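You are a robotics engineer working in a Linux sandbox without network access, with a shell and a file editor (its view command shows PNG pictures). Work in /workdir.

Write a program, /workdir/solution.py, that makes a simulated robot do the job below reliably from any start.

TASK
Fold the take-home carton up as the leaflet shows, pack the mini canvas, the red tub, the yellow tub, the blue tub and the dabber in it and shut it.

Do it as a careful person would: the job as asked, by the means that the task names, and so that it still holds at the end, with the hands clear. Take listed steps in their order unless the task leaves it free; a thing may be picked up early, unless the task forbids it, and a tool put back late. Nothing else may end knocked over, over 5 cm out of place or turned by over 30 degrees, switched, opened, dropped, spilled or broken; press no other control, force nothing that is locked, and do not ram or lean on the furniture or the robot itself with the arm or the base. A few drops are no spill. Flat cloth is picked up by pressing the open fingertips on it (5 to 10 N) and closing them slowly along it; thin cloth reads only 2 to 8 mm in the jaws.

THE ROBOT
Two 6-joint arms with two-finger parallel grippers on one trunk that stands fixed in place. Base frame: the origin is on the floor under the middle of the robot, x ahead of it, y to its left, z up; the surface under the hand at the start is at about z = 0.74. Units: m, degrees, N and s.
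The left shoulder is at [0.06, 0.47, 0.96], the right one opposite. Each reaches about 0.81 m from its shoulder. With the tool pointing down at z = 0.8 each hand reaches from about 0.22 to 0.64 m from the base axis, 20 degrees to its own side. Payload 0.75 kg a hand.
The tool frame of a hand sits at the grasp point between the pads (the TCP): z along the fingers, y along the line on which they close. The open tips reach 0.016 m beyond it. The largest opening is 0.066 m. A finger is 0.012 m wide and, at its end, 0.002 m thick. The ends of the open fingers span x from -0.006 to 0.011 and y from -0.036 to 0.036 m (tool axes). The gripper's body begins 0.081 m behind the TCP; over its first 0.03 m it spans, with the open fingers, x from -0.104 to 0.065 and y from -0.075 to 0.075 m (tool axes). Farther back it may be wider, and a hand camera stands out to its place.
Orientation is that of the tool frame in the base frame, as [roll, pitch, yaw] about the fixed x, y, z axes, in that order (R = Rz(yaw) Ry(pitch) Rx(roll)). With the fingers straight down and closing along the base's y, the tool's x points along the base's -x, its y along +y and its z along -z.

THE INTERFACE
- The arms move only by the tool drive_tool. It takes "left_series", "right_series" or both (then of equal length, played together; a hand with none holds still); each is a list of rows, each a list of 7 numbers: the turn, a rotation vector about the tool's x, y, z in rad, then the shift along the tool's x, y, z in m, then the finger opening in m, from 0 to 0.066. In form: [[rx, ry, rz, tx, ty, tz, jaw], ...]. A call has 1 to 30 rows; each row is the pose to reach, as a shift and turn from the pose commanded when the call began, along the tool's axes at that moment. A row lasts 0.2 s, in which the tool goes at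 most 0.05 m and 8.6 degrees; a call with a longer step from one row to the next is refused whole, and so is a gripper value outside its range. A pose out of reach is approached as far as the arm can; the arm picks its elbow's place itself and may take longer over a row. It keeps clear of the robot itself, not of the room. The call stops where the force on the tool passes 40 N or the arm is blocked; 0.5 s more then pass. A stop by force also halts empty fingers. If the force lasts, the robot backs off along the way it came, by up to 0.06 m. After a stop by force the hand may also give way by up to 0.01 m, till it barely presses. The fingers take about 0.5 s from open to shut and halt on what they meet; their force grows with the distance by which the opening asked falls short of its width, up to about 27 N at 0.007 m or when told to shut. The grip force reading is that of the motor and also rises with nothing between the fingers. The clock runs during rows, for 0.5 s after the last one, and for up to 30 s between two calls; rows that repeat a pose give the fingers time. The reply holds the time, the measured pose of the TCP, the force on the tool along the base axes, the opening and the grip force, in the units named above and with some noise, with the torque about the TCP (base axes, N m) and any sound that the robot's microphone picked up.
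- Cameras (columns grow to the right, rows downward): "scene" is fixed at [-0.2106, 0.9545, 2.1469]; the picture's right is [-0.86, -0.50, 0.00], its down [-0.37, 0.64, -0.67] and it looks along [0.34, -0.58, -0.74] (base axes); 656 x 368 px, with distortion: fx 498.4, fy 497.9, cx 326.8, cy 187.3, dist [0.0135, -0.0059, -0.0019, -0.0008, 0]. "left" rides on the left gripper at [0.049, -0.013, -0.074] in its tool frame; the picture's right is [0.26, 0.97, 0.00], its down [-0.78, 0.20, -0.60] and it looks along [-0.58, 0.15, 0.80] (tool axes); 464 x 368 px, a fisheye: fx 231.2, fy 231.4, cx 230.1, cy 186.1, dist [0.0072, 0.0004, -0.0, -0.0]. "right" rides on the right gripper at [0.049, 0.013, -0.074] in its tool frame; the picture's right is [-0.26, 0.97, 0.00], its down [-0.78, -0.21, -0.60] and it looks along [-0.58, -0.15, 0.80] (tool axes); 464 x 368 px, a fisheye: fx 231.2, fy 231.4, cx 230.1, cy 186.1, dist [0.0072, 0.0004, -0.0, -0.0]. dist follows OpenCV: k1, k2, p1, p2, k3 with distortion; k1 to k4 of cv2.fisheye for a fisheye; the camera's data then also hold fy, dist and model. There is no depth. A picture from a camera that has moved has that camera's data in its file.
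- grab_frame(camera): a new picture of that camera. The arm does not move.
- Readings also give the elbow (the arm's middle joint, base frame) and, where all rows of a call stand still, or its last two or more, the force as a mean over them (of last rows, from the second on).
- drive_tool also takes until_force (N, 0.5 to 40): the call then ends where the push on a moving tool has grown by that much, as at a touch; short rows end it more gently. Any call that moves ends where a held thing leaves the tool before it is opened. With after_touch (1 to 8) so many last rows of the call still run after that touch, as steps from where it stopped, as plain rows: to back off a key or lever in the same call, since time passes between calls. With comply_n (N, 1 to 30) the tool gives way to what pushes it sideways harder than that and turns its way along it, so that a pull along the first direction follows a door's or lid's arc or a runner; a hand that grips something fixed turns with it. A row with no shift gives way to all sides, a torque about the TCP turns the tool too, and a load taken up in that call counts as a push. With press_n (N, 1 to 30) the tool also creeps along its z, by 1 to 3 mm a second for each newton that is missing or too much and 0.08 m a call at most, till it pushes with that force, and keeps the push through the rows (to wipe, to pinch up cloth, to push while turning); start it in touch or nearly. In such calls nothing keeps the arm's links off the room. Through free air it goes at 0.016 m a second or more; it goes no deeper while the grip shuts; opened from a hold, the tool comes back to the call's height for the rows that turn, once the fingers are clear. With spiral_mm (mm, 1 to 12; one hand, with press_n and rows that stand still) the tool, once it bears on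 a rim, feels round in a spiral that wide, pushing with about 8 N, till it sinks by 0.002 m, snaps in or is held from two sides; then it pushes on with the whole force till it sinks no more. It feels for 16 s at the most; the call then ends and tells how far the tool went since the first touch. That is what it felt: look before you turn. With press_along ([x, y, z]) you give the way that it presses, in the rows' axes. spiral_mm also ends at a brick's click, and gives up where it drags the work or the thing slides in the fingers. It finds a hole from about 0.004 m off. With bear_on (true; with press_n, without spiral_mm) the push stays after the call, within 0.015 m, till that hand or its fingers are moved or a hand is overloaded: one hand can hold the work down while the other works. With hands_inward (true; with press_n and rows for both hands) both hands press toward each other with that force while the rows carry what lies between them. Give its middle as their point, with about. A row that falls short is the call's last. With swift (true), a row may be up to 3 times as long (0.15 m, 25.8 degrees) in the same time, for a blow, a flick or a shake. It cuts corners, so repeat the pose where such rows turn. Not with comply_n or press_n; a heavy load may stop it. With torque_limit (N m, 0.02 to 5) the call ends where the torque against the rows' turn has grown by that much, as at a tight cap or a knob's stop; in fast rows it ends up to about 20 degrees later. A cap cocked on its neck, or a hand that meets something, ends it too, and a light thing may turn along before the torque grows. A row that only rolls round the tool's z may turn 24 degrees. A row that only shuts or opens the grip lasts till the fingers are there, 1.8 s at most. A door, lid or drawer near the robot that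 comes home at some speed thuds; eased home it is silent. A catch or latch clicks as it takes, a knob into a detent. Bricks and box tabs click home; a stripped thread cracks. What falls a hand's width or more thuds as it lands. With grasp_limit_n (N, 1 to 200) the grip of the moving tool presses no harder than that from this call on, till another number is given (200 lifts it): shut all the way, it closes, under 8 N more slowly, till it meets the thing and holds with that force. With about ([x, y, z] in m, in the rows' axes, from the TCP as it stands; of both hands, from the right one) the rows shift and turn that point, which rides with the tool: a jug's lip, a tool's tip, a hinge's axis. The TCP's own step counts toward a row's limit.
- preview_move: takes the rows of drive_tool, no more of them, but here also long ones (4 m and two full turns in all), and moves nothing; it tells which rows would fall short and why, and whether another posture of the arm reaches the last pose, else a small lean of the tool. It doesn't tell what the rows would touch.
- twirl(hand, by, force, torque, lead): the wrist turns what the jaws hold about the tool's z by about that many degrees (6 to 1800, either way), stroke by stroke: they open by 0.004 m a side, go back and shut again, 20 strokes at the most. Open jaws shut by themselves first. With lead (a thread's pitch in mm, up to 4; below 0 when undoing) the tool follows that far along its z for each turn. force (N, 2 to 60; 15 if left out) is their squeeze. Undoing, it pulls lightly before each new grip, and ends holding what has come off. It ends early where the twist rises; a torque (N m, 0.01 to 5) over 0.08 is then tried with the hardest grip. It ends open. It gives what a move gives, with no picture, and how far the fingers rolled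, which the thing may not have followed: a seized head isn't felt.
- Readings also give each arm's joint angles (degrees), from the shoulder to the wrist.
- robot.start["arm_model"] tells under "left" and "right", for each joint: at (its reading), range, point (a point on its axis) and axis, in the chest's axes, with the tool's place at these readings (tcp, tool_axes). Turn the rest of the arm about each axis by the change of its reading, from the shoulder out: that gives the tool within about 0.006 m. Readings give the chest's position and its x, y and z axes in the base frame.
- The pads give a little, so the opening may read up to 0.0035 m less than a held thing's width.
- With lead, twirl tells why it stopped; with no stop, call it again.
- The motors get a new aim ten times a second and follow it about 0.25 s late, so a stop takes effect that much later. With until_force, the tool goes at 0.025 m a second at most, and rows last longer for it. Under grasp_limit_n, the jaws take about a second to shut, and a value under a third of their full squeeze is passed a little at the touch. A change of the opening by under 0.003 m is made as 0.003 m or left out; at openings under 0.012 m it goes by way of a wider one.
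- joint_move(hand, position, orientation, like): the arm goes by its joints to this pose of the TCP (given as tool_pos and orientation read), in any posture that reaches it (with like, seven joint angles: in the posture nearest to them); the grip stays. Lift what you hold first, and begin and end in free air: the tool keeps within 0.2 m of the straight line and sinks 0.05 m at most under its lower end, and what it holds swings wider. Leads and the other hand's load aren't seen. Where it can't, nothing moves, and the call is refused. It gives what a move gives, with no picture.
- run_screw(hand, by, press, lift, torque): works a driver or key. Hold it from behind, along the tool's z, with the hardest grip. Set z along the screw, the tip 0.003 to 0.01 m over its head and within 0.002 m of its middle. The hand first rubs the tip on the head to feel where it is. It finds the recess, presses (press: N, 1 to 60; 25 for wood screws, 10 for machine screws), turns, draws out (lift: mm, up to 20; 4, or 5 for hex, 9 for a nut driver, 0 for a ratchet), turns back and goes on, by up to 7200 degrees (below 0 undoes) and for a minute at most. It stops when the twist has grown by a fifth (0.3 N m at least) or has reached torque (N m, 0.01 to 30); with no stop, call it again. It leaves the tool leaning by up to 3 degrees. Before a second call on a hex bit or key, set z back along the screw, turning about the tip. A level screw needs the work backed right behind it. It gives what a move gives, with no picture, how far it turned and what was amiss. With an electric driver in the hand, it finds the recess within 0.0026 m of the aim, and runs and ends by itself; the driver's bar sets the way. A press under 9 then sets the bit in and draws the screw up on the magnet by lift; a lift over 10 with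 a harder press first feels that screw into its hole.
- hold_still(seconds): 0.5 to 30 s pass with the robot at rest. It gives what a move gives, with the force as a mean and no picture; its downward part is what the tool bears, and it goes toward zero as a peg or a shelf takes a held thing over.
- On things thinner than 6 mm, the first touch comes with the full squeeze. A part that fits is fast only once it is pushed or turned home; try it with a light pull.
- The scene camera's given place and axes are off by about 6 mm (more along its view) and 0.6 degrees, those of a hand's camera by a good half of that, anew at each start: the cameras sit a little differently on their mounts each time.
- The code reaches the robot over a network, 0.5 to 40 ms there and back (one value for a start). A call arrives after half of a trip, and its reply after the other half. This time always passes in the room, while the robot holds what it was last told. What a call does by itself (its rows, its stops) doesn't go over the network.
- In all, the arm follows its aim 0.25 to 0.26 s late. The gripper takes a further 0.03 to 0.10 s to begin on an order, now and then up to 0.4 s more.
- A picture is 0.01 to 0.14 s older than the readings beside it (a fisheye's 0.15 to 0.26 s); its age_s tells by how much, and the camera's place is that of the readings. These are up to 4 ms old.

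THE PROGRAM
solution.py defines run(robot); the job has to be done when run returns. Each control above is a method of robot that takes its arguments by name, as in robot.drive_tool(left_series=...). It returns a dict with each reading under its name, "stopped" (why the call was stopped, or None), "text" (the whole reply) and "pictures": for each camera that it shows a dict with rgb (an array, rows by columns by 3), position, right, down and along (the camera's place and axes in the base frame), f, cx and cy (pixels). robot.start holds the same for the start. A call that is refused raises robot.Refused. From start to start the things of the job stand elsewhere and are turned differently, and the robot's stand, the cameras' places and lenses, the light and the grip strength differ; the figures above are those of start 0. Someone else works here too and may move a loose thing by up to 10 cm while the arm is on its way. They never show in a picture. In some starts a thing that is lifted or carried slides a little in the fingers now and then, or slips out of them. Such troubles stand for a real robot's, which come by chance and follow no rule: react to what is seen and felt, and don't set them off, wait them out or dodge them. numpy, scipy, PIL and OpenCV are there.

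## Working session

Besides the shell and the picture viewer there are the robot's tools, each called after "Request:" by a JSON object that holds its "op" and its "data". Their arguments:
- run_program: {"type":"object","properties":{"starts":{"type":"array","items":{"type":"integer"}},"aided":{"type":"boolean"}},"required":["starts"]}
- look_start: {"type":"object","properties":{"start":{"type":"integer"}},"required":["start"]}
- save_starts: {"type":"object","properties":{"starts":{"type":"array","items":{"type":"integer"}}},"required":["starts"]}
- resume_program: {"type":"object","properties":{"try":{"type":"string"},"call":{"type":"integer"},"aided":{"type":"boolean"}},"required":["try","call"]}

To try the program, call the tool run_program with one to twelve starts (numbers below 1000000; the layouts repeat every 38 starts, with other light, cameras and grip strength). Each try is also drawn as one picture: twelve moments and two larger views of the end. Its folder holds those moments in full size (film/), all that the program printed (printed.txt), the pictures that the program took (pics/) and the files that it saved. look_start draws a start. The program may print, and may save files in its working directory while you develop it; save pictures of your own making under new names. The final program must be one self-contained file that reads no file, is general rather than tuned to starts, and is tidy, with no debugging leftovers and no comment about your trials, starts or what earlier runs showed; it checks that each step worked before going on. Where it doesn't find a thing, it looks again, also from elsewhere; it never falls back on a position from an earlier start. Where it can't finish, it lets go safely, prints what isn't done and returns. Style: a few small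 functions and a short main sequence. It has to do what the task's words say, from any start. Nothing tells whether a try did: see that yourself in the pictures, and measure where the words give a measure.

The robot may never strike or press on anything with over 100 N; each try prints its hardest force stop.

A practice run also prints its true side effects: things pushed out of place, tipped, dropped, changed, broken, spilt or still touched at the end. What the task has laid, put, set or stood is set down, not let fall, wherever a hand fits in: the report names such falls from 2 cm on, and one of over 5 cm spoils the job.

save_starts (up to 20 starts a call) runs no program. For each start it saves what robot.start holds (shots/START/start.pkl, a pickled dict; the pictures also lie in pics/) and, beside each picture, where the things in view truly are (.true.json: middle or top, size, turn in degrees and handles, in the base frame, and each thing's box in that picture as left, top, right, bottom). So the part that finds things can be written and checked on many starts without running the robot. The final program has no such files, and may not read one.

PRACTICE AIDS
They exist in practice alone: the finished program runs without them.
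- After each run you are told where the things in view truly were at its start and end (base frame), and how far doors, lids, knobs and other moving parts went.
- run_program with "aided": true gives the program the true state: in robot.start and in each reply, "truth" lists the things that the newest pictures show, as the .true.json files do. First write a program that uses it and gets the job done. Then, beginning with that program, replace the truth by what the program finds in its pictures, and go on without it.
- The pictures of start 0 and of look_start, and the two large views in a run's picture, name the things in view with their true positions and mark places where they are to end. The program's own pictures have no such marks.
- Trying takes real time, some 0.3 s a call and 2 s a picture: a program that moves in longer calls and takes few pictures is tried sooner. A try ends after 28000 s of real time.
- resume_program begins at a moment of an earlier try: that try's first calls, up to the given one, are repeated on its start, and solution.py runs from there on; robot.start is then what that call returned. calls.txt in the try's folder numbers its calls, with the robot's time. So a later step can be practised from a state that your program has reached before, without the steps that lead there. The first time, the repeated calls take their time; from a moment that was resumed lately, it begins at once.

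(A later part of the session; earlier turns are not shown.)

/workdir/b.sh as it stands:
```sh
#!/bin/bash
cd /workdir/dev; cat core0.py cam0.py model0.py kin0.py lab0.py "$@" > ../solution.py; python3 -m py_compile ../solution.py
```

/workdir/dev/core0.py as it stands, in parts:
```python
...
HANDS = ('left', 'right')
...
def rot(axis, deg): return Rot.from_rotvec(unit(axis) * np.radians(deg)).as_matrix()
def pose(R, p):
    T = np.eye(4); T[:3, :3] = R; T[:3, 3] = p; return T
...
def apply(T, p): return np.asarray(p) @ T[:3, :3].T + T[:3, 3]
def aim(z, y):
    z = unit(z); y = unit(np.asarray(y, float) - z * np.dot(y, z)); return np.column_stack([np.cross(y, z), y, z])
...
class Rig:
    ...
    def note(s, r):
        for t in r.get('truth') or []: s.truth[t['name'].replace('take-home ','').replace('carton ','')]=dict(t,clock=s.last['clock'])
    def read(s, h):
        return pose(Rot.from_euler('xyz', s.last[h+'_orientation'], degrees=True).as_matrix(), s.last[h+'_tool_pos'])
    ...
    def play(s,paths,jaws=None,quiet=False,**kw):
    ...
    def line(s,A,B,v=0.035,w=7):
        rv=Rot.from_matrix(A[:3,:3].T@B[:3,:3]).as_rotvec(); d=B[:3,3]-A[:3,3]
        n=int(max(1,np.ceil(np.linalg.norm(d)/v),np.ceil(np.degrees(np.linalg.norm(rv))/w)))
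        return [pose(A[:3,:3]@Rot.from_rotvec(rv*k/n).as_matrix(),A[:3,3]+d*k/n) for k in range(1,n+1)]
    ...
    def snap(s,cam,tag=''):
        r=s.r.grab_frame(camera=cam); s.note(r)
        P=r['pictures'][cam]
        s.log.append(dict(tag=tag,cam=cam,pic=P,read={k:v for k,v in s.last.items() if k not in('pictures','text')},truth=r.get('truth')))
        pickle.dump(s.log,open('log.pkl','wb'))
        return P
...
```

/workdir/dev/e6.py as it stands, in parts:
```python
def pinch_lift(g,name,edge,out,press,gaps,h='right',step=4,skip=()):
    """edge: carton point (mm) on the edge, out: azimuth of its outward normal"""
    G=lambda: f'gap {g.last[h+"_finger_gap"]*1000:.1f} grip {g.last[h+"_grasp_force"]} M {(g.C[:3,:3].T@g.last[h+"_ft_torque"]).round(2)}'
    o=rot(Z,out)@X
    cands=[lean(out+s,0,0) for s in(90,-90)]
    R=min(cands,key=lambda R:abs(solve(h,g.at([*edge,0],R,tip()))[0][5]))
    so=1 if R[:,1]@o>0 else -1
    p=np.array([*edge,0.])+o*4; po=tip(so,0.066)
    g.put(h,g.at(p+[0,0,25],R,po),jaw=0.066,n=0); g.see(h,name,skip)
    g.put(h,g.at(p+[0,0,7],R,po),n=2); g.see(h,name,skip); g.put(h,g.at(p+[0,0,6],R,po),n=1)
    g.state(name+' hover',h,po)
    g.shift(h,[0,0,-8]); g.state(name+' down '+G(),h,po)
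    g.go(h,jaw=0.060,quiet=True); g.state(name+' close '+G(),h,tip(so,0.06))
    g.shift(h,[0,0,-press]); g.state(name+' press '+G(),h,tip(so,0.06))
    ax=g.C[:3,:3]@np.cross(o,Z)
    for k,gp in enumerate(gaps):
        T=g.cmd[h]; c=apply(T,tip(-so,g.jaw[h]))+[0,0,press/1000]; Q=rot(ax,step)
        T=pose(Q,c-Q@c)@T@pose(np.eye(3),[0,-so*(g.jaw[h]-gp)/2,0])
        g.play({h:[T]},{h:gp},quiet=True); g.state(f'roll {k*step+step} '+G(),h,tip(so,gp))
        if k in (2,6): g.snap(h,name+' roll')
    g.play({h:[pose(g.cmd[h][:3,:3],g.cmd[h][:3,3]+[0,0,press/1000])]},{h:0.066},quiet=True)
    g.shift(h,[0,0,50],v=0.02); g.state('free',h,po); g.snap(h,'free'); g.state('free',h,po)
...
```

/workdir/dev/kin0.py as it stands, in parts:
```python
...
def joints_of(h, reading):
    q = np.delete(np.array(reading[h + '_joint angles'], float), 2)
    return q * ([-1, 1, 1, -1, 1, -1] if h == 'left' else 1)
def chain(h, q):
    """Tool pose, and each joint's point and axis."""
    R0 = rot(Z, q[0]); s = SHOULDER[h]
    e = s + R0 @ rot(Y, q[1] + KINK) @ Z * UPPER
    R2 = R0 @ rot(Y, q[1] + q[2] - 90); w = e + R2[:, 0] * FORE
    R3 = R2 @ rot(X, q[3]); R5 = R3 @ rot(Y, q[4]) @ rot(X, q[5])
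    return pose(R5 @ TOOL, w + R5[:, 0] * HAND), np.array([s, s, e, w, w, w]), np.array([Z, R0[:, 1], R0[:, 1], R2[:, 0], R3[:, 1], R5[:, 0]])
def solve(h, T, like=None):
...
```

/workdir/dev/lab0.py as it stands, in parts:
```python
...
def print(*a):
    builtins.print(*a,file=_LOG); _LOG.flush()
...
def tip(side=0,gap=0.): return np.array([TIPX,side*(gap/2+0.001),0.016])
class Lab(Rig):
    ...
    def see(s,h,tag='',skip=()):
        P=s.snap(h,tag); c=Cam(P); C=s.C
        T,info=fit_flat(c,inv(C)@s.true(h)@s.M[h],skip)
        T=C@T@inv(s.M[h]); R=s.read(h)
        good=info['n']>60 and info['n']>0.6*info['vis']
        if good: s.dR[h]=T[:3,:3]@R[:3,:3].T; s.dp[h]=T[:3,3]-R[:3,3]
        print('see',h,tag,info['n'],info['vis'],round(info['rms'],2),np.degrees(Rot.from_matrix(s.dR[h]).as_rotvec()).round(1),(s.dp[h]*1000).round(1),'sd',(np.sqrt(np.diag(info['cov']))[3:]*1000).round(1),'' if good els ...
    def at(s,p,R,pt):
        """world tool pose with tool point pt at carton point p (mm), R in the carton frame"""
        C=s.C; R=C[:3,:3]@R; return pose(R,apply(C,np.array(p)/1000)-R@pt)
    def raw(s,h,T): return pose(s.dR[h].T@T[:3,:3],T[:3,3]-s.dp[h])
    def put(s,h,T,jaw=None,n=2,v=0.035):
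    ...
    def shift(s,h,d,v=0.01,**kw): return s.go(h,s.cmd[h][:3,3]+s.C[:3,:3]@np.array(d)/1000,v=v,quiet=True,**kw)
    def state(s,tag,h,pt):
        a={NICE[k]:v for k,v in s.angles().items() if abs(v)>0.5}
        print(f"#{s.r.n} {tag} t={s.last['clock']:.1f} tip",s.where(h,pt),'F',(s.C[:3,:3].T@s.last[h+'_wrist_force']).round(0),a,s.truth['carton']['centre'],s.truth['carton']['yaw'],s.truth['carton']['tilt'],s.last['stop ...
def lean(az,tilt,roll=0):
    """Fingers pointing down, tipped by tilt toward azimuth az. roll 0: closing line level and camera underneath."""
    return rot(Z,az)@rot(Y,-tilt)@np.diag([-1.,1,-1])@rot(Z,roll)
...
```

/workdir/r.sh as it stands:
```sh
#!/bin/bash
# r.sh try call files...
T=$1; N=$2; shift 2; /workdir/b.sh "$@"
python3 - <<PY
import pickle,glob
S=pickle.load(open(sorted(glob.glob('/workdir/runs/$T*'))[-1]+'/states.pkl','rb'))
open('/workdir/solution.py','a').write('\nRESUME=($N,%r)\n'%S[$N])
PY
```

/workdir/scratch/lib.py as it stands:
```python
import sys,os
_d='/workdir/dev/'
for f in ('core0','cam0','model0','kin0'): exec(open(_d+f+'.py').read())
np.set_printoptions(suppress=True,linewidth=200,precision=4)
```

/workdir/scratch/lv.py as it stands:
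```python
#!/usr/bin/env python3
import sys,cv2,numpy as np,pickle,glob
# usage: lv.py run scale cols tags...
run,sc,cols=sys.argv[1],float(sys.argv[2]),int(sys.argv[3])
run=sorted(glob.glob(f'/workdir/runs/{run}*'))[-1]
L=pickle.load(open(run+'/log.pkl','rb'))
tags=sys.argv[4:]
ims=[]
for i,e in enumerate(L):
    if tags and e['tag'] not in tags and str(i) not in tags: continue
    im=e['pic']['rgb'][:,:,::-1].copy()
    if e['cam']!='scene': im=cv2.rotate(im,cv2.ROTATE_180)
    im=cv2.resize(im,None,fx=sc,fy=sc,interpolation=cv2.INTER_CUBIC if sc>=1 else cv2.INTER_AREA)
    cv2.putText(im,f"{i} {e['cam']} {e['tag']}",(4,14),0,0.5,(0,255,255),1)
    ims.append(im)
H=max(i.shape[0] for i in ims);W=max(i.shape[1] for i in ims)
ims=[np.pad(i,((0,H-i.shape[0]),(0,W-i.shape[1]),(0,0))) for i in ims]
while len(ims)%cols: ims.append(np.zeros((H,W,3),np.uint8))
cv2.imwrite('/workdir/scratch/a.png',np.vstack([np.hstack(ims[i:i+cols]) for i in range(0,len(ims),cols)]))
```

```bash
cd /workdir; cat > dev/e8.py <<'E'
def main(g):
    h='right'; G=lambda: f'gap {g.last[h+"_finger_gap"]*1000:.1f} grip {g.last[h+"_grasp_force"]} M {(g.C[:3,:3].T@g.last[h+"_ft_torque"]).round(2)}'
    R=lean(90,10)
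    g.put(h,g.at([20,20,40],R,tip()),n=0); g.see(h,'hover')
    g.put(h,g.at([20,20,4],R,tip()),n=1); g.shift(h,[0,0,-4]); g.shift(h,[-32,0,0]); g.state('dragged',h,tip()); g.shift(h,[0,0,50],v=.03)
    b=np.radians(25); vv=-10
    def Rf(t):
        t=np.radians(t); n=np.array([np.sin(t),0,np.cos(t)]); d=np.array([np.cos(t),0,-np.sin(t)])
        return aim(np.cos(b)*d+np.sin(b)*Y,-n)
    lo=1; pt=tip(lo,0.066); R=Rf(45)
    g.put(h,g.at([-165,vv-20,30],R,pt),n=0); g.see(h,'edge')
    g.put(h,g.at([-165,vv-20,-32],R,pt),n=0); g.put(h,g.at([-109,vv,-32],R,pt),n=1); g.snap(h,'under'); g.state('under',h,pt)
    C=g.C
    def P(t,a,pt,dz=3):
        r=np.radians(t); R=C[:3,:3]@Rf(t); return g.raw(h,pose(R,apply(C,np.array([-91.5-a*np.cos(r),vv,1.4+dz+a*np.sin(r)])/1000)-R@pt))
    g.play({h:g.line(g.cmd[h],P(45,16,pt),0.015)},quiet=True); g.state('lifted',h,pt)
    gs=np.linspace(0.066,0,7)[1:]
    g.play({h:[P(45,16,tip(lo,max(x,0.003))) for x in gs]},{h:gs},quiet=True); g.snap(h,'pinched'); g.state('pinched '+G(),h,tip())
    now=45
    for top,rel in ((70,55),(95,70),(120,90),(138,100)):
        g.play({h:[P(t,14,tip()) for t in np.linspace(now,top,int(abs(top-now)/7)+2)[1:]]},{h:0.},quiet=True); g.state(f'top {top} '+G(),h,tip())
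        g.play({h:[P(t,14,tip()) for t in np.linspace(top,rel,int(abs(top-rel)/7)+2)[1:]]},{h:0.},quiet=True); g.state(f'back {rel} '+G(),h,tip())
        g.play({h:[P(rel,22,tip())]*2},{h:0.066},quiet=True); g.snap(h,'free'); g.state('free',h,tip())
        if top<138: g.play({h:[P(rel,14,tip())]*3},{h:0.},quiet=True); now=rel
    g.play({h:[P(100,45,tip()),P(100,75,tip())]},quiet=True); g.state('out',h,tip())
    g.last=g.r.hold_still(seconds=3); g.note(g.last); g.state('wait',h,tip())
E
./b.sh e8.py; cat > scratch/t.py <<'E'
exec(open('/workdir/scratch/lib.py').read())
b=np.radians(25)
for t in (45,70,95,120,138):
    t=np.radians(t); n=np.array([np.sin(t),0,np.cos(t)]); d=np.array([np.cos(t),0,-np.sin(t)])
    print(solve('right',pose(rot(Z,-6)@aim(np.cos(b)*d+np.sin(b)*Y,-n),[0.35,-0.11,0.76])))
E
python3 scratch/t.py
```

```text
(array([  61.9999,   35.5567,  124.0478, -130.2474,   34.8248,   92.6363]), np.float64(0.3356329728539696))
(array([  52.1421,   30.5742,  118.6294, -107.7101,    2.4196,   70.739 ]), np.float64(0.3591001518574795))
(array([ 42.7496,  34.013 , 107.4952,  43.678 ,  29.3068, -77.0501]), np.float64(0.4047492417571659))
(array([ 35.6886,  43.8299,  92.8131,  46.7432,  57.9049, -72.4077]), np.float64(0.4590453880414092))
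(array([ 32.2694,  53.3256,  81.0885,  50.3786,  76.4868, -67.0468]), np.float64(0.497040376068961))
```

```bash
cd /workdir; tail -5 solution.py | cut -c1-160; ls runs | tail -3
```

```text
        g.play({h:[P(t,14,tip()) for t in np.linspace(top,rel,int(abs(top-rel)/7)+2)[1:]]},{h:0.},quiet=True); g.state(f'back {rel} '+G(),h,tip())
        g.play({h:[P(rel,22,tip())]*2},{h:0.066},quiet=True); g.snap(h,'free'); g.state('free',h,tip())
        if top<138: g.play({h:[P(rel,14,tip())]*3},{h:0.},quiet=True); now=rel
    g.play({h:[P(100,45,tip()),P(100,75,tip())]},quiet=True); g.state('out',h,tip())
    g.last=g.r.hold_still(seconds=3); g.note(g.last); g.state('wait',h,tip())
014_start79
015_start3
015_start41
```

Request:
{"op": "run_program", "data": {"starts": [3], "aided": true}}

```text
start 3: the program ran to its end; ended at 23 s after 23 calls; force stops 0; side effects: th box left side is still touched; picture: runs/016_start3/film.png
truly, at the start (base frame, m): take-home carton middle [0.48, -0.109, 0.741], turned -6.0 degrees; mini canvas middle [0.686, -0.398, 0.754], turned -26.0 degrees; take-home carton inside top [0.48, -0.108, 0.743], turned -6.0 degrees; red tub middle [0.441, 0.325, 0.756], turned -79.0 degrees; yellow tub middle [0.511, 0.338, 0.756], turned -39.0 degrees; blue tub middle [0.582, 0.352, 0.756], turned 1.0 degrees; dabber middle [0.632, -0.499, 0.754], turned 64.0 degrees; take-home carton left lid wing middle [0.401, 0.14, 0.741], turned to 0.0 degrees (shut 90.0, open 0.0); take-home carton left front ear middle [0.351, -0.218, 0.741], turned to -0.0 degrees (shut 90.0, open 0.0); take-home carton front wall middle [0.466, -0.229, 0.741], turned to -0.0 degrees (shut 90.0, open 0.0); take-home carton wall top middle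 [0.463, -0.257, 0.741], turned to -0.0 degrees (shut 90.0, open 0.0); take-home carton left back ear middle [0.378, 0.023, 0.741], turned to 0.0 degrees (shut 90.0, open 0.0); take-home carton inner wall middle [0.46, -0.283, 0.741], turned to 0.0 degrees (shut 90.0, open 0.0); take-home carton left side middle [0.365, -0.097, 0.741], turned to -0.0 degrees (shut 90.0, open 0.0); take-home carton lid middle [0.506, 0.126, 0.741], turned to 0.0 degrees (shut 90.0, open 0.0); take-home carton back wall middle [0.493, 0.011, 0.741], turned to -0.0 degrees (shut 90.0, open 0.0)
truly, at the end (base frame, m): take-home carton middle [0.476, -0.099, 0.741], turned -9.0 degrees; mini canvas middle [0.686, -0.398, 0.754], turned -26.0 degrees; take-home carton inside top [0.477, -0.098, 0.743], turned -9.0 degrees; red tub middle [0.441, 0.325, 0.756], turned -79.0 degrees; yellow tub middle [0.511, 0.338, 0.756], turned -39.0 degrees; blue tub middle [0.582, 0.352, 0.756], turned 1.0 degrees; dabber middle [0.632, -0.499, 0.754], turned 64.0 degrees; take-home carton left side middle [0.37, -0.083, 0.759], turned to 47.0 degrees (shut 90.0, open 0.0); take-home carton left front ear middle [0.352, -0.204, 0.759], turned to -0.0 degrees (shut 90.0, open 0.0); take-home carton left back ear middle [0.388, 0.035, 0.759], turned to 0.0 degrees (shut 90.0, open 0.0); take-home carton front wall middle [0.459, -0.219, 0.742], turned to 0.2 degrees (shut 90.0, open 0.0); take-home carton back wall middle [0.494, 0.02, 0.742], turned to 0.0 degrees (shut 90.0, open 0.0); take-home carton wall top middle [0.454, -0.246, 0.742], turned to -0.0 degrees (shut 90.0, open 0.0); take-home carton inner wall middle [0.45, -0.273, 0.742], turned to -0.0 degrees (shut 90.0, open 0.0); take-home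 carton right side middle [0.591, -0.117, 0.742], turned to 1.2 degrees (shut 90.0, open 0.0); take-home carton left lid wing middle [0.407, 0.153, 0.742], turned to 0.0 degrees (shut 90.0, open 0.0)
truly, parts that move: take-home carton left lid wing turns from 90 (shut) to 0 (open) degrees: 0 at the start, 0 to 0 on the way, 0 at the end; take-home carton left front ear turns from 90 (shut) to 0 (open) degrees: -0 at the start, -0 to -0 on the way, -0 at the end; take-home carton front wall turns from 90 (shut) to 0 (open) degrees: -0 at the start, -0 to 0.3 on the way, 0.2 at the end; take-home carton wall top turns from 90 (shut) to 0 (open) degrees: -0 at the start, -0 to -0 on the way, -0 at the end; take-home carton left back ear turns from 90 (shut) to 0 (open) degrees: 0 at the start, 0 to 0 on the way, 0 at the end; take-home carton inner wall turns from 90 (shut) to 0 (open) degrees: 0 at the start, 0 to 0 on the way, -0 at the end; take-home carton left side turns from 90 (shut) to 0 (open) degrees: -0 at the start, -0 to 50.5 on the way, 47 at the end; take-home carton lid turns from 90 (shut) to 0 (open) degrees: 0 at the start, 0 to 0 on the way, 0 at the end
```

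```bash
cd /workdir; r=$(ls -d runs/* | tail -1); echo $r; cut -c1-210 $r/log.txt | tail -n +3 | head -40; python3 scratch/lv.py $(basename $r) 1 4
```

```text
runs/016_start3
see right hover 125 173 0.57 [-0.4 -0.1  1. ] [-5.8 -6.2  8.8] sd [1.6 2.4 0.3] 
#6 dragged t=6.6 tip [20.  15.4 12.3] F [12.  6. 11.] {} [0.471, -0.104, 0.741] -7.0 0 
see right edge 266 278 0.33 [-3.3 -1.  -1.4] [ 9.2 -7.8  1.5] sd [0.3 1.3 0.6] 
   !! ["right hand out of reach, approached as far as the arm can: row 2 (row 2: the arm would meet the robot's body; short by 0.021 m and 2.0 degrees)"]
#13 under t=13.5 tip [-110.6   -8.1  -32.6] F [-4. -6.  5.] {} [0.46, -0.103, 0.742] -8.0 0 
#14 lifted t=14.9 tip [-110.3   -8.2    6.3] F [ 1.  5. -8.] {} [0.461, -0.105, 0.755] -8.0 6 
#16 pinched gap 7.0 grip 14.3 M [-0.19 -0.24  0.12] t=16.6 tip [-111.3   -6.3   20.3] F [2. 1. 3.] {'sideL': 25.5, 'sideR': 2.1} [0.472, -0.103, 0.745] -6.0 2 
#17 top 70 gap 8.1 grip 17.2 M [-0.22 -0.57 -0.11] t=17.9 tip [-105.6   -8.8   19.7] F [-2. -3.  7.] {'sideL': 49.3, 'sideR': 1.3} [0.468, -0.101, 0.741] -6.0 0 
#18 back 55 gap 2.3 grip 31.6 M [-0.02 -0.26  0.13] t=19.5 tip [-104.    -6.1   21.9] F [3. 2. 4.] {'sideL': 50.5, 'sideR': 1.3} [0.466, -0.101, 0.741] -7.0 0 
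#20 free t=20.9 tip [-117.8  -13.3   13.9] F [ 3.  4. -6.] {'sideL': 23.5, 'sideR': 1.3} [0.471, -0.102, 0.742] -7.0 0 
   !! ["right hand out of reach, approached as far as the arm can: row 3 (row 3: the arm can't take that pose from this posture; short by 0.002 m and 5.0 degrees)"]
#22 top 95 gap 6.4 grip 32.1 M [-0.21 -0.73 -0.21] t=23.2 tip [-110.7  -13.9   26.1] F [-3. -6. 13.] {'sideL': 47.0, 'sideR': 1.2} [0.476, -0.099, 0.741] -9.0 0 
Traceback (most recent call last):
  File "solution.py", line 296, in run
    try: main(g)
         ~~~~^^^
  File "solution.py", line 321, in main
    g.play({h:[P(t,14,tip()) for t in np.linspace(top,rel,int(abs(top-rel)/7)+2)[1:]]},{h:0.},quiet=True); g.state(f'back {rel} '+G(),h,tip())
    ~~~~~~^^^^^^^^^^^^^^^^^^^^^^^^^^^^^^^^^^^^^^^^^^^^^^^^^^^^^^^^^^^^^^^^^^^^^^^^^^^^^^^^^^^^^^^^^^^^^^^
  File "solution.py", line 39, in play
    s.last=s.r.drive_tool(**{h+'_series':s.rows(h,P[i:i+30],J[h][i:i+30]) for h,P in paths.items()},**kw)
           ~~~~~~~~~~~~~~^^^^^^^^^^^^^^^^^^^^^^^^^^^^^^^^^^^^^^^^^^^^^^^^^^^^^^^^^^^^^^^^^^^^^^^^^^^^^^^^
  File "solution.py", line 288, in call
    s.keep(); s.n+=1; return getattr(s._r,name)(**kw)
                             ~~~~~~~~~~~~~~~~~~^^^^^^
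Refused: row 1 steps farther than a row can; nothing moved
```

View /workdir/scratch/a.png

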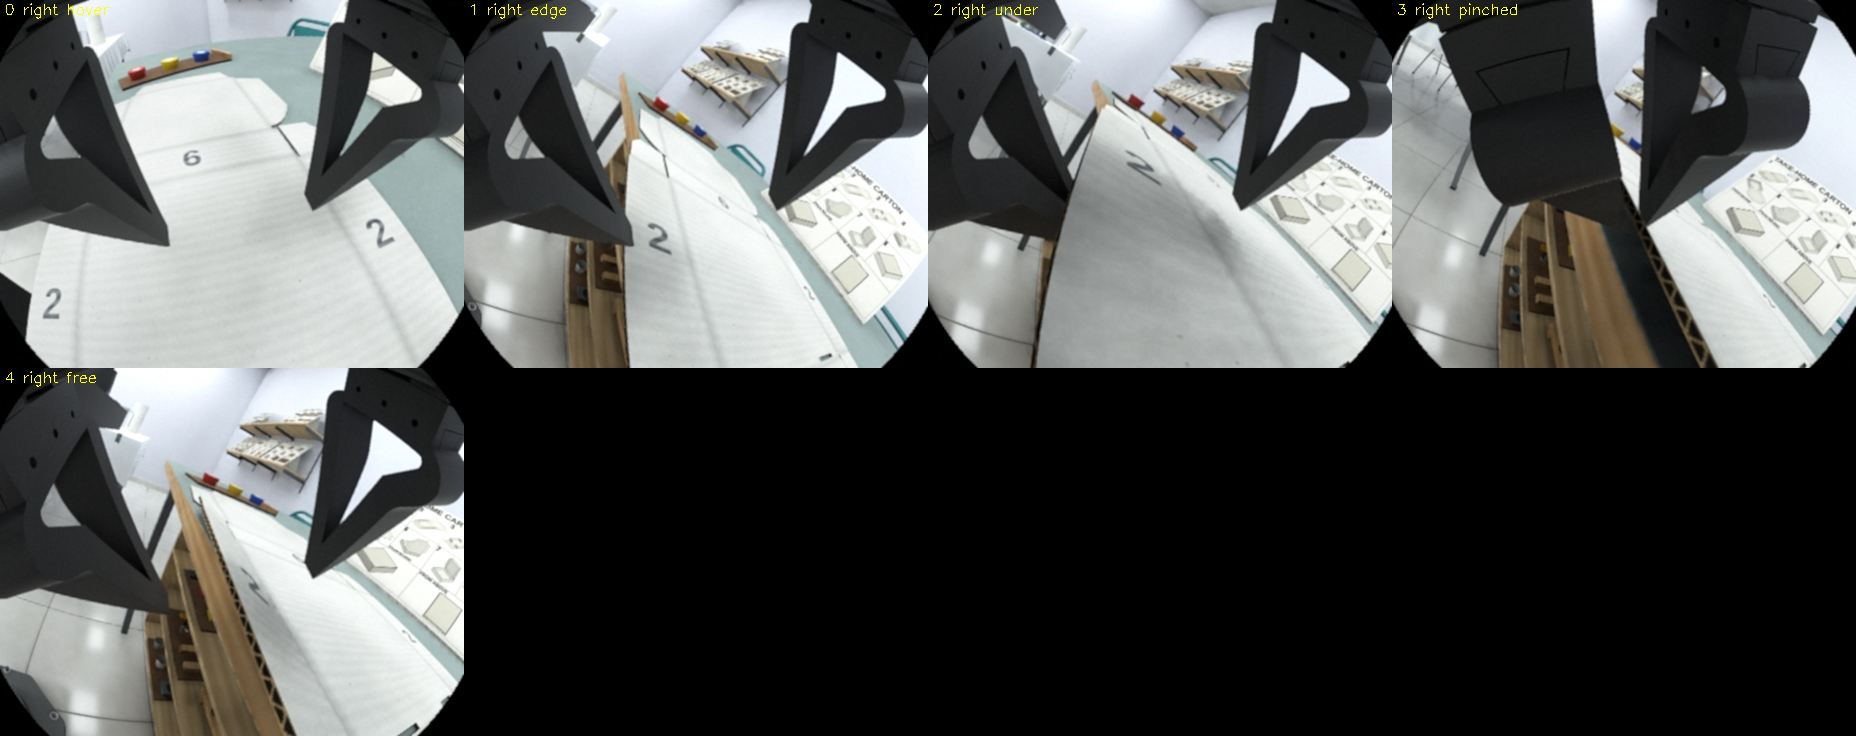

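```bash
cd /workdir; cat > dev/e9.py <<'E'
def main(g):
    h='right'; G=lambda: f'gap {g.last[h+"_finger_gap"]*1000:.1f} grip {g.last[h+"_grasp_force"]} M {(g.C[:3,:3].T@g.last[h+"_ft_torque"]).round(2)}'
    vv=-10
    def Rf(t):
        t=np.radians(t); n=np.array([np.sin(t),0,np.cos(t)]); d=np.array([np.cos(t),0,-np.sin(t)])
        return aim(d,-n)
    C=g.C
    def P(t,a,pt,dz=0):
        r=np.radians(t); R=C[:3,:3]@Rf(t); return g.raw(h,pose(R,apply(C,np.array([-91.5-a*np.cos(r),vv,1.4+dz+a*np.sin(r)])/1000)-R@pt))
    def to(t,a,jaw,dz=0,wait=0):
        L=g.line(g.cmd[h],P(t,a,tip(),dz)); g.play({h:L+L[-1:]*wait},{h:jaw},quiet=True)
    to(62,22,0.066,8); g.state('start',h,tip()); g.snap(h,'start')
    to(62,14,0.,2,5); g.state('pinched '+G(),h,tip())
    for top,rel in ((80,60),(105,80),(125,95),(142,110)):
        to(top,12,0.,0,1); g.state(f'top {top} '+G(),h,tip())
        to(rel,14,0.); g.state(f'back {rel} '+G(),h,tip())
        to(rel,18,0.066,0,2); g.snap(h,'free'); g.state('free',h,tip())
        if top<142: to(rel,12,0.,0,4)
    to(105,75,0.066); g.state('out',h,tip())
    g.last=g.r.hold_still(seconds=3); g.note(g.last); g.state('wait',h,tip())
E
./r.sh 016 20 e9.py
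```

```text
(no output)
```

Request:
{"op": "resume_program", "data": {"try": "016_start3", "call": 20, "aided": true}}

```text
start 3: the program ran to its end; ended at 50 s after 24 calls; force stops 0; side effects: none; picture: runs/017_start3/film.png
truly, at the start (base frame, m): take-home carton middle [0.48, -0.109, 0.741], turned -6.0 degrees; mini canvas middle [0.686, -0.398, 0.754], turned -26.0 degrees; take-home carton inside top [0.48, -0.108, 0.743], turned -6.0 degrees; red tub middle [0.441, 0.325, 0.756], turned -79.0 degrees; yellow tub middle [0.511, 0.338, 0.756], turned -39.0 degrees; blue tub middle [0.582, 0.352, 0.756], turned 1.0 degrees; dabber middle [0.632, -0.499, 0.754], turned 64.0 degrees; take-home carton left lid wing middle [0.401, 0.14, 0.741], turned to 0.0 degrees (shut 90.0, open 0.0); take-home carton left front ear middle [0.351, -0.218, 0.741], turned to -0.0 degrees (shut 90.0, open 0.0); take-home carton front wall middle [0.466, -0.229, 0.741], turned to -0.0 degrees (shut 90.0, open 0.0); take-home carton wall top middle [0.463, -0.257, 0.741], turned to -0.0 degrees (shut 90.0, open 0.0); take-home carton left back ear middle [0.378, 0.023, 0.741], turned to 0.0 degrees (shut 90.0, open 0.0); take-home carton inner wall middle [0.46, -0.283, 0.741], turned to 0.0 degrees (shut 90.0, open 0.0); take-home carton left side middle [0.365, -0.097, 0.741], turned to -0.0 degrees (shut 90.0, open 0.0); take-home carton lid middle [0.506, 0.126, 0.741], turned to 0.0 degrees (shut 90.0, open 0.0); take-home carton back wall middle [0.493, 0.011, 0.741], turned to -0.0 degrees (shut 90.0, open 0.0)
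truly, at the end (base frame, m): take-home carton middle [0.554, -0.08, 0.742], turned 2.0 degrees; mini canvas middle [0.686, -0.398, 0.754], turned -26.0 degrees; take-home carton inside top [0.554, -0.078, 0.743], turned 2.0 degrees; red tub middle [0.441, 0.325, 0.756], turned -79.0 degrees; yellow tub middle [0.511, 0.338, 0.756], turned -39.0 degrees; blue tub middle [0.582, 0.352, 0.756], turned 1.0 degrees; dabber middle [0.632, -0.499, 0.754], turned 64.0 degrees; take-home carton left side middle [0.44, -0.083, 0.749], turned to 17.5 degrees (shut 90.0, open 0.0); take-home carton left front ear middle [0.444, -0.206, 0.749], turned to 0.0 degrees (shut 90.0, open 0.0); take-home carton left back ear middle [0.436, 0.037, 0.749], turned to 0.0 degrees (shut 90.0, open 0.0); take-home carton front wall middle [0.558, -0.201, 0.742], turned to 0.0 degrees (shut 90.0, open 0.0); take-home carton back wall middle [0.551, 0.041, 0.741], turned to -0.0 degrees (shut 90.0, open 0.0); take-home carton wall top middle [0.559, -0.228, 0.742], turned to -0.0 degrees (shut 90.0, open 0.0); take-home carton inner wall middle [0.56, -0.255, 0.742], turned to -0.0 degrees (shut 90.0, open 0.0); take-home carton left lid wing middle [0.441, 0.156, 0.742], turned to 0.3 degrees (shut 90.0, open 0.0); take-home carton right side middle [0.67, -0.076, 0.742], turned to 1.1 degrees (shut 90.0, open 0.0)
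truly, parts that move: take-home carton left lid wing turns from 90 (shut) to 0 (open) degrees: 0 at the start, 0 to 0.3 on the way, 0.3 at the end; take-home carton left front ear turns from 90 (shut) to 0 (open) degrees: -0 at the start, -0 to -0 on the way, 0 at the end; take-home carton front wall turns from 90 (shut) to 0 (open) degrees: -0 at the start, -0 to 0.3 on the way, 0 at the end; take-home carton wall top turns from 90 (shut) to 0 (open) degrees: -0 at the start, -0 to -0 on the way, -0 at the end; take-home carton left back ear turns from 90 (shut) to 0 (open) degrees: 0 at the start, 0 to 0 on the way, 0 at the end; take-home carton inner wall turns from 90 (shut) to 0 (open) degrees: 0 at the start, 0 to 0 on the way, -0 at the end; take-home carton left side turns from 90 (shut) to 0 (open) degrees: -0 at the start, -0 to 50.5 on the way, 17.5 at the end; take-home carton lid turns from 90 (shut) to 0 (open) degrees: 0 at the start, 0 to 0 on the way, 0 at the end
```

```bash
cd /workdir; r=$(ls -d runs/* | tail -1); echo $r; cut -c1-210 $r/log.txt | head -40; python3 scratch/lv.py $(basename $r) 0.8 5
```

```text
runs/017_start3
#21 start t=22.4 tip [-104.9  -14.6   25.6] F [-2. -8.  3.] {'sideL': 23.5, 'sideR': 1.3} [0.471, -0.102, 0.742] -7.0 0 
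#23 pinched gap 7.8 grip 32.0 M [-0.24 -0.29 -0.11] t=24.1 tip [-120.   -13.2   18.1] F [-4. -7.  9.] {'sideL': 25.1, 'sideR': 1.2} [0.488, -0.098, 0.741] -5.0 0 
#24 top 80 gap 9.3 grip 32.4 M [ 0.05 -0.41  0.04] t=25.4 tip [-120.5  -15.8   18.2] F [-6. -8. 11.] {'sideL': 24.2, 'sideR': 1.2} [0.493, -0.092, 0.741] -5.0 0 
#25 back 60 gap 5.8 grip 31.8 M [ 0.18 -0.05  0.08] t=26.6 tip [-125.7  -12.9   14.6] F [1. 3. 3.] {'sideL': 15.9, 'sideR': 1.2} [0.496, -0.096, 0.741] -6.0 0 
#27 free t=27.7 tip [-127.4  -19.2   10.8] F [ 2.  5. -2.] {'sideL': 17.0, 'sideR': 1.2} [0.496, -0.096, 0.742] -6.0 0 
   !! ['stopped in row 6 (right hand): the held thing left the tool; the commanded pose is now the measured one']
#29 top 105 gap 0.0 grip 23.8 M [-0.06  0.08  0.02] t=31.3 tip [-132.8  -24.5    8.7] F [ 5.  6. -1.] {'sideL': 17.1, 'sideR': 1.1} [0.508, -0.088, 0.742] -4.0 0 stopped in row 6 (right hand): the held thing le
#30 back 80 gap 0.0 grip 23.4 M [-0.09  0.05  0.06] t=32.4 tip [-133.4  -21.4    8.5] F [ 5.  9. -4.] {'sideL': 17.0, 'sideR': 1.1} [0.51, -0.088, 0.742] -3.0 0 
#32 free t=33.5 tip [-164.1  -20.5   12.9] F [ 4.  5. -5.] {'sideL': 18.2, 'sideR': 1.1} [0.54, -0.083, 0.742] 0.0 0 
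#34 top 125 gap 0.0 grip 24.6 M [-0.01 -0.16 -0.02] t=37.2 tip [-156.4  -18.3   13.4] F [-12.  -9.   3.] {'sideL': 18.2, 'sideR': 1.1} [0.54, -0.083, 0.742] 0.0 0 
#35 back 95 gap 0.0 grip 25.3 M [-0.03  0.08  0.08] t=38.7 tip [-161.   -19.     9.1] F [ 7.  8. -4.] {'sideL': 18.2, 'sideR': 1.1} [0.54, -0.083, 0.742] 0.0 0 
#37 free t=39.8 tip [-169.3  -19.7   11.9] F [ 6.  6. -5.] {'sideL': 18.0, 'sideR': 1.1} [0.549, -0.081, 0.742] 1.0 0 
   !! ['right hand out of reach, approached as far as the arm can: row 7 (row 7: joint 2 at its end (1 is at the shoulder); short by 0.006 m and 9.0 degrees)']
#39 top 142 gap 0.0 grip 24.7 M [-0.   -0.15  0.  ] t=43.3 tip [-165.8  -17.7   10.7] F [-16. -11.   4.] {'sideL': 18.0, 'sideR': 1.1} [0.549, -0.081, 0.742] 1.0 0 
#40 back 110 gap 0.0 grip 25.4 M [0.01 0.06 0.07] t=44.6 tip [-165.5  -18.2    6.2] F [ 9.  9. -5.] {'sideL': 18.0, 'sideR': 1.1} [0.549, -0.082, 0.741] 1.0 0 
#42 free t=45.7 tip [-177.1  -14.8   13.3] F [-4. -2.  1.] {'sideL': 17.6, 'sideR': 1.1} [0.553, -0.08, 0.741] 2.0 0 
#43 out t=46.7 tip [-157.9  -20.    62.5] F [ 5.  4. -4.] {'sideL': 17.5, 'sideR': 1.1} [0.554, -0.08, 0.742] 2.0 0 
#44 wait t=50.2 tip [-157.5  -20.1   63.7] F [ 5.  5. -4.] {'sideL': 17.5, 'sideR': 1.1} [0.554, -0.08, 0.742] 2.0 0 
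```

View /workdir/scratch/a.png

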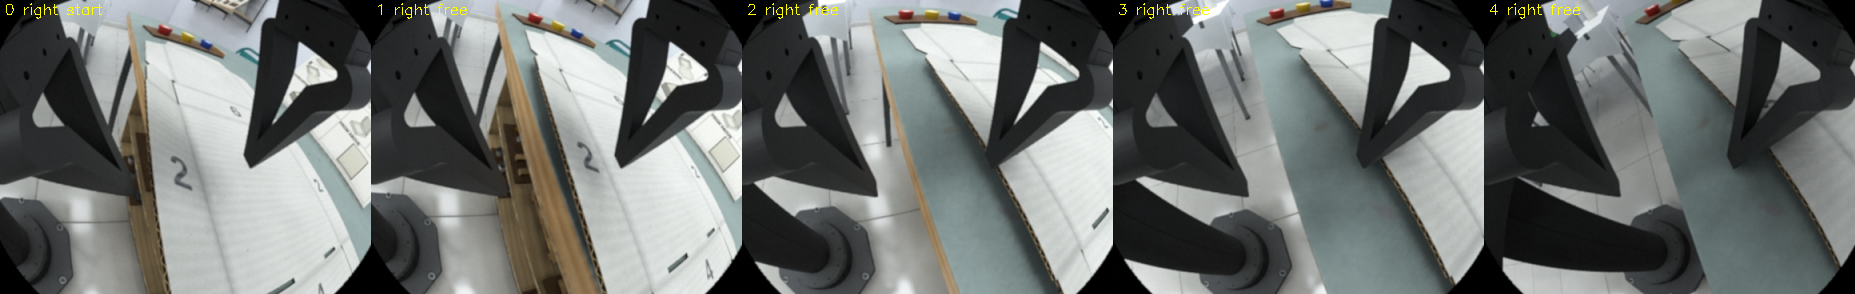

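```bash
cd /workdir; python3 - <<'E'
s=open('dev/e9.py').read()
a=s.index("    to(62,22"); b=s.index("    to(105,75")
s=s[:a]+'''    lo=1; T=P(50,14,tip(lo,0.066),5)
    g.play({h:g.line(g.cmd[h],T,0.015)},quiet=True); g.state('lifted',h,tip(lo,0.066))
    gs=np.linspace(0.066,0,9)[1:]
    g.play({h:[P(50,14,tip(lo,max(x,0.003)),3) for x in [*gs,0,0,0,0]]},{h:[*gs,0,0,0,0]},quiet=True); g.state('pinched '+G(),h,tip())
    for top,rel in ((105,80),(130,100)):
        to(top,12,0.,0,3); g.state(f'top {top} '+G(),h,tip())
        to(rel,14,0.); g.state(f'back {rel} '+G(),h,tip())
        to(rel,14,0.05,0,2); g.snap(h,'free'); g.state('free',h,tip())
        if top<130:
            gs=[.04,.03,.02,.01,0,0,0,0,0]; to(rel,9,0.05)
            g.play({h:[P(rel,9,tip(-lo,min(max(x,0.003),.02))) for x in gs]},{h:gs},quiet=True); g.state('pinched '+G(),h,tip())
'''+s[b:]
s=s.replace("to(105,75,0.066)","to(95,75,0.05)").replace("vv=-10","vv=-25")
open('dev/e9.py','w').write(s)
E
./r.sh 016 14 e9.py
```

```text
(no output)
```

Request:
{"op": "resume_program", "data": {"try": "016_start3", "call": 14, "aided": true}}

```text
start 3: the program ran to its end; ended at 38 s after 14 calls; force stops 0; side effects: none; picture: runs/018_start3/film.png
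truly, at the start (base frame, m): take-home carton middle [0.48, -0.109, 0.741], turned -6.0 degrees; mini canvas middle [0.686, -0.398, 0.754], turned -26.0 degrees; take-home carton inside top [0.48, -0.108, 0.743], turned -6.0 degrees; red tub middle [0.441, 0.325, 0.756], turned -79.0 degrees; yellow tub middle [0.511, 0.338, 0.756], turned -39.0 degrees; blue tub middle [0.582, 0.352, 0.756], turned 1.0 degrees; dabber middle [0.632, -0.499, 0.754], turned 64.0 degrees; take-home carton left lid wing middle [0.401, 0.14, 0.741], turned to 0.0 degrees (shut 90.0, open 0.0); take-home carton left front ear middle [0.351, -0.218, 0.741], turned to -0.0 degrees (shut 90.0, open 0.0); take-home carton front wall middle [0.466, -0.229, 0.741], turned to -0.0 degrees (shut 90.0, open 0.0); take-home carton wall top middle [0.463, -0.257, 0.741], turned to -0.0 degrees (shut 90.0, open 0.0); take-home carton left back ear middle [0.378, 0.023, 0.741], turned to 0.0 degrees (shut 90.0, open 0.0); take-home carton inner wall middle [0.46, -0.283, 0.741], turned to 0.0 degrees (shut 90.0, open 0.0); take-home carton left side middle [0.365, -0.097, 0.741], turned to -0.0 degrees (shut 90.0, open 0.0); take-home carton lid middle [0.506, 0.126, 0.741], turned to 0.0 degrees (shut 90.0, open 0.0); take-home carton back wall middle [0.493, 0.011, 0.741], turned to -0.0 degrees (shut 90.0, open 0.0)
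truly, at the end (base frame, m): take-home carton middle [0.478, -0.098, 0.742], turned -7.0 degrees; mini canvas middle [0.686, -0.398, 0.754], turned -26.0 degrees; take-home carton inside top [0.478, -0.096, 0.743], turned -7.0 degrees; red tub middle [0.441, 0.325, 0.756], turned -79.0 degrees; yellow tub middle [0.511, 0.338, 0.756], turned -39.0 degrees; blue tub middle [0.582, 0.352, 0.756], turned 1.0 degrees; dabber middle [0.632, -0.499, 0.754], turned 64.0 degrees; take-home carton left side middle [0.369, -0.084, 0.757], turned to 39.5 degrees (shut 90.0, open 0.0); take-home carton left front ear middle [0.354, -0.206, 0.757], turned to 0.0 degrees (shut 90.0, open 0.0); take-home carton left back ear middle [0.384, 0.035, 0.757], turned to 0.0 degrees (shut 90.0, open 0.0); take-home carton front wall middle [0.463, -0.218, 0.742], turned to 0.2 degrees (shut 90.0, open 0.0); take-home carton wall top middle [0.46, -0.245, 0.742], turned to -0.0 degrees (shut 90.0, open 0.0); take-home carton inner wall middle [0.456, -0.272, 0.742], turned to -0.0 degrees (shut 90.0, open 0.0); take-home carton back wall middle [0.493, 0.022, 0.742], turned to 0.0 degrees (shut 90.0, open 0.0); take-home carton left lid wing middle [0.402, 0.153, 0.742], turned to 0.1 degrees (shut 90.0, open 0.0); take-home carton right side middle [0.593, -0.112, 0.742], turned to 1.1 degrees (shut 90.0, open 0.0)
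truly, parts that move: take-home carton left lid wing turns from 90 (shut) to 0 (open) degrees: 0 at the start, 0 to 0.1 on the way, 0.1 at the end; take-home carton left front ear turns from 90 (shut) to 0 (open) degrees: -0 at the start, -0 to -0 on the way, 0 at the end; take-home carton front wall turns from 90 (shut) to 0 (open) degrees: -0 at the start, -0 to 0.4 on the way, 0.2 at the end; take-home carton wall top turns from 90 (shut) to 0 (open) degrees: -0 at the start, -0 to -0 on the way, -0 at the end; take-home carton left back ear turns from 90 (shut) to 0 (open) degrees: 0 at the start, 0 to 0 on the way, 0 at the end; take-home carton inner wall turns from 90 (shut) to 0 (open) degrees: 0 at the start, 0 to 0 on the way, -0 at the end; take-home carton left side turns from 90 (shut) to 0 (open) degrees: -0 at the start, -0 to 81 on the way, 39.5 at the end; take-home carton lid turns from 90 (shut) to 0 (open) degrees: 0 at the start, 0 to 0 on the way, 0 at the end
```

```bash
cd /workdir; r=$(ls -d runs/* | tail -1); echo $r; cut -c1-210 $r/log.txt | head -40
```

```text
runs/018_start3
#15 lifted t=16.2 tip [-113.1  -19.3   14.4] F [-2. -8.  2.] {} [0.469, -0.11, 0.758] -5.0 7 
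#16 pinched gap 8.4 grip 23.9 M [-0.19 -0.27  0.13] t=19.1 tip [-118.4  -18.9   18.8] F [1. 2. 4.] {'sideL': 18.0, 'sideR': 1.6} [0.481, -0.107, 0.745] -5.0 2 
#17 top 105 gap 9.9 grip 28.6 M [-0.52 -0.68 -0.02] t=21.8 tip [-98.  -23.2  33.4] F [ -5. -10.  25.] {'sideL': 67.9, 'sideR': 1.3} [0.48, -0.101, 0.741] -4.0 0 
#18 back 80 gap 9.6 grip 28.1 M [-0.32 -0.41  0.09] t=23.1 tip [-110.   -21.1   25.7] F [ 3.  4. 14.] {'sideL': 44.5, 'sideR': 1.3} [0.482, -0.101, 0.741] -6.0 0 
#20 free t=24.5 tip [-116.3  -27.7   15.2] F [ 1. -1.  3.] {'sideL': 32.5, 'sideR': 1.3} [0.482, -0.101, 0.742] -6.0 0 
#22 pinched gap 16.8 grip 32.1 M [-0.06 -0.43 -0.15] t=27.9 tip [-114.3  -26.5   15.3] F [-4. -8. 14.] {'sideL': 28.2, 'sideR': 1.2} [0.475, -0.103, 0.742] -8.0 0 
#23 top 130 gap 15.1 grip 31.9 M [-0.44 -0.43 -0.27] t=30.6 tip [-92.1 -28.6  33.5] F [-3. -8. 24.] {'sideL': 81.0, 'sideR': 1.1} [0.478, -0.098, 0.741] -7.0 0 
#24 back 100 gap 13.9 grip 32.3 M [-0.33 -0.16 -0.01] t=32.2 tip [-105.2  -28.1   27.5] F [ 1. -1. 18.] {'sideL': 54.6, 'sideR': 1.1} [0.478, -0.098, 0.741] -7.0 0 
#26 free t=33.5 tip [-107.5  -31.7   15.2] F [1. 1. 2.] {'sideL': 39.5, 'sideR': 1.1} [0.478, -0.098, 0.742] -7.0 0 
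#27 out t=34.4 tip [-104.5  -34.8   65.8] F [ 7.  8. -2.] {'sideL': 39.5, 'sideR': 1.1} [0.478, -0.098, 0.742] -7.0 0 
#28 wait t=37.9 tip [-105.2  -35.6   66.2] F [ 5.  7. -3.] {'sideL': 39.5, 'sideR': 1.1} [0.478, -0.098, 0.742] -7.0 0 
```

```bash
cd /workdir; cat runs/018_start3/calls.txt | sed -n '1,2p;13,17p;$p'; cat > scratch/armfit.py <<'E'
exec(open('/workdir/scratch/lib.py').read())
import glob
D=[]
for f in sorted(glob.glob('runs/0*/states.pkl')):
    S=pickle.load(open(f,'rb')); prev=None
    for n in sorted(S):
        s=pickle.loads(S[n]); r=s['last']
        if prev is not None and r['clock']==prev['clock']: continue
        for h in HANDS:
            if prev is None or prev[h+'_tool_pos']==r[h+'_tool_pos']: continue
            q=joints_of(h,r); T,P,A=chain(h,q)
            Tr=pose(Rot.from_euler('xyz',r[h+'_orientation'],degrees=True).as_matrix(),r[h+'_tool_pos'])
            J=np.vstack([np.cross(A,T[:3,3]-P).T,A.T])
            e=np.r_[s['cmd'][h][:3,3]-Tr[:3,3],Rot.from_matrix(s['cmd'][h][:3,:3]@Tr[:3,:3].T).as_rotvec()]
            if np.linalg.norm(e)<1e-6 or abs(q[4])<20: continue
            dq=np.linalg.solve(J,e); tau=-J.T@np.r_[r[h+'_wrist_force'],r[h+'_ft_torque']]
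            D.append(np.r_[dq,tau,q,q-joints_of(h,prev)])
        prev=r
D=np.array(D); print(D.shape)
for j in range(6):
    A=np.c_[D[:,j],np.ones(len(D))]; w=np.ones(len(D))
    for _ in range(10):
        k=np.linalg.lstsq(A*w[:,None],D[:,6+j]*w,rcond=None)[0]; r=D[:,6+j]-A@k; w=1/np.sqrt(1+(r/(2*np.median(abs(r))))**2)
    up=D[:,18+j]>3; dn=D[:,18+j]<-3
    print(j,'kp',k.round(2),'res',np.median(abs(r)).round(3),'tau after +move',np.median(D[up,6+j]).round(2),'after -move',np.median(D[dn,6+j]).round(2),'dq deg',np.degrees(np.median(D[up,j])).round(2),np.degrees(np.median(D[dn,j])).round(2))
E
python3 scratch/armfit.py; MUJOCO_GL=osmesa python3 -c "import mujoco; mujoco.Renderer(mujoco.MjModel.from_xml_string('<mujoco/>'))" 2>&1 | tail -1; MUJOCO_GL=egl python3 -c "import mujoco; mujoco.Renderer(mujoco.MjModel.from_xml_string('<mujoco/>'))" 2>&1 | tail -1
```

```text
1 2.9 s drive_tool
2 2.9 s grab_frame
13 13.5 s grab_frame
14 14.9 s drive_tool
15 16.2 s drive_tool
16 19.1 s drive_tool
17 21.8 s drive_tool
28 37.9 s hold_still
(399, 24)
0 kp [58.37  0.08] res 0.295 tau after +move 0.03 after -move -0.13 dq deg 0.16 -0.09
1 kp [151.15   0.54] res 1.181 tau after +move 1.22 after -move -0.39 dq deg 0.53 -0.96
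2 kp [72.37 -0.02] res 1.144 tau after +move 2.05 after -move -1.74 dq deg 0.71 -0.03
3 kp [5.52 0.05] res 0.167 tau after +move -0.1 after -move 0.03 dq deg 0.04 -0.55
4 kp [ 6.99 -0.26] res 0.821 tau after +move -1.94 after -move 0.27 dq deg -0.22 -0.45
5 kp [3.68 0.01] res 0.051 tau after +move 0.05 after -move -0.08 dq deg 0.8 -0.3
AttributeError: 'NoneType' object has no attribute 'glGetError'
AttributeError: 'NoneType' object has no attribute 'eglQueryString'
```

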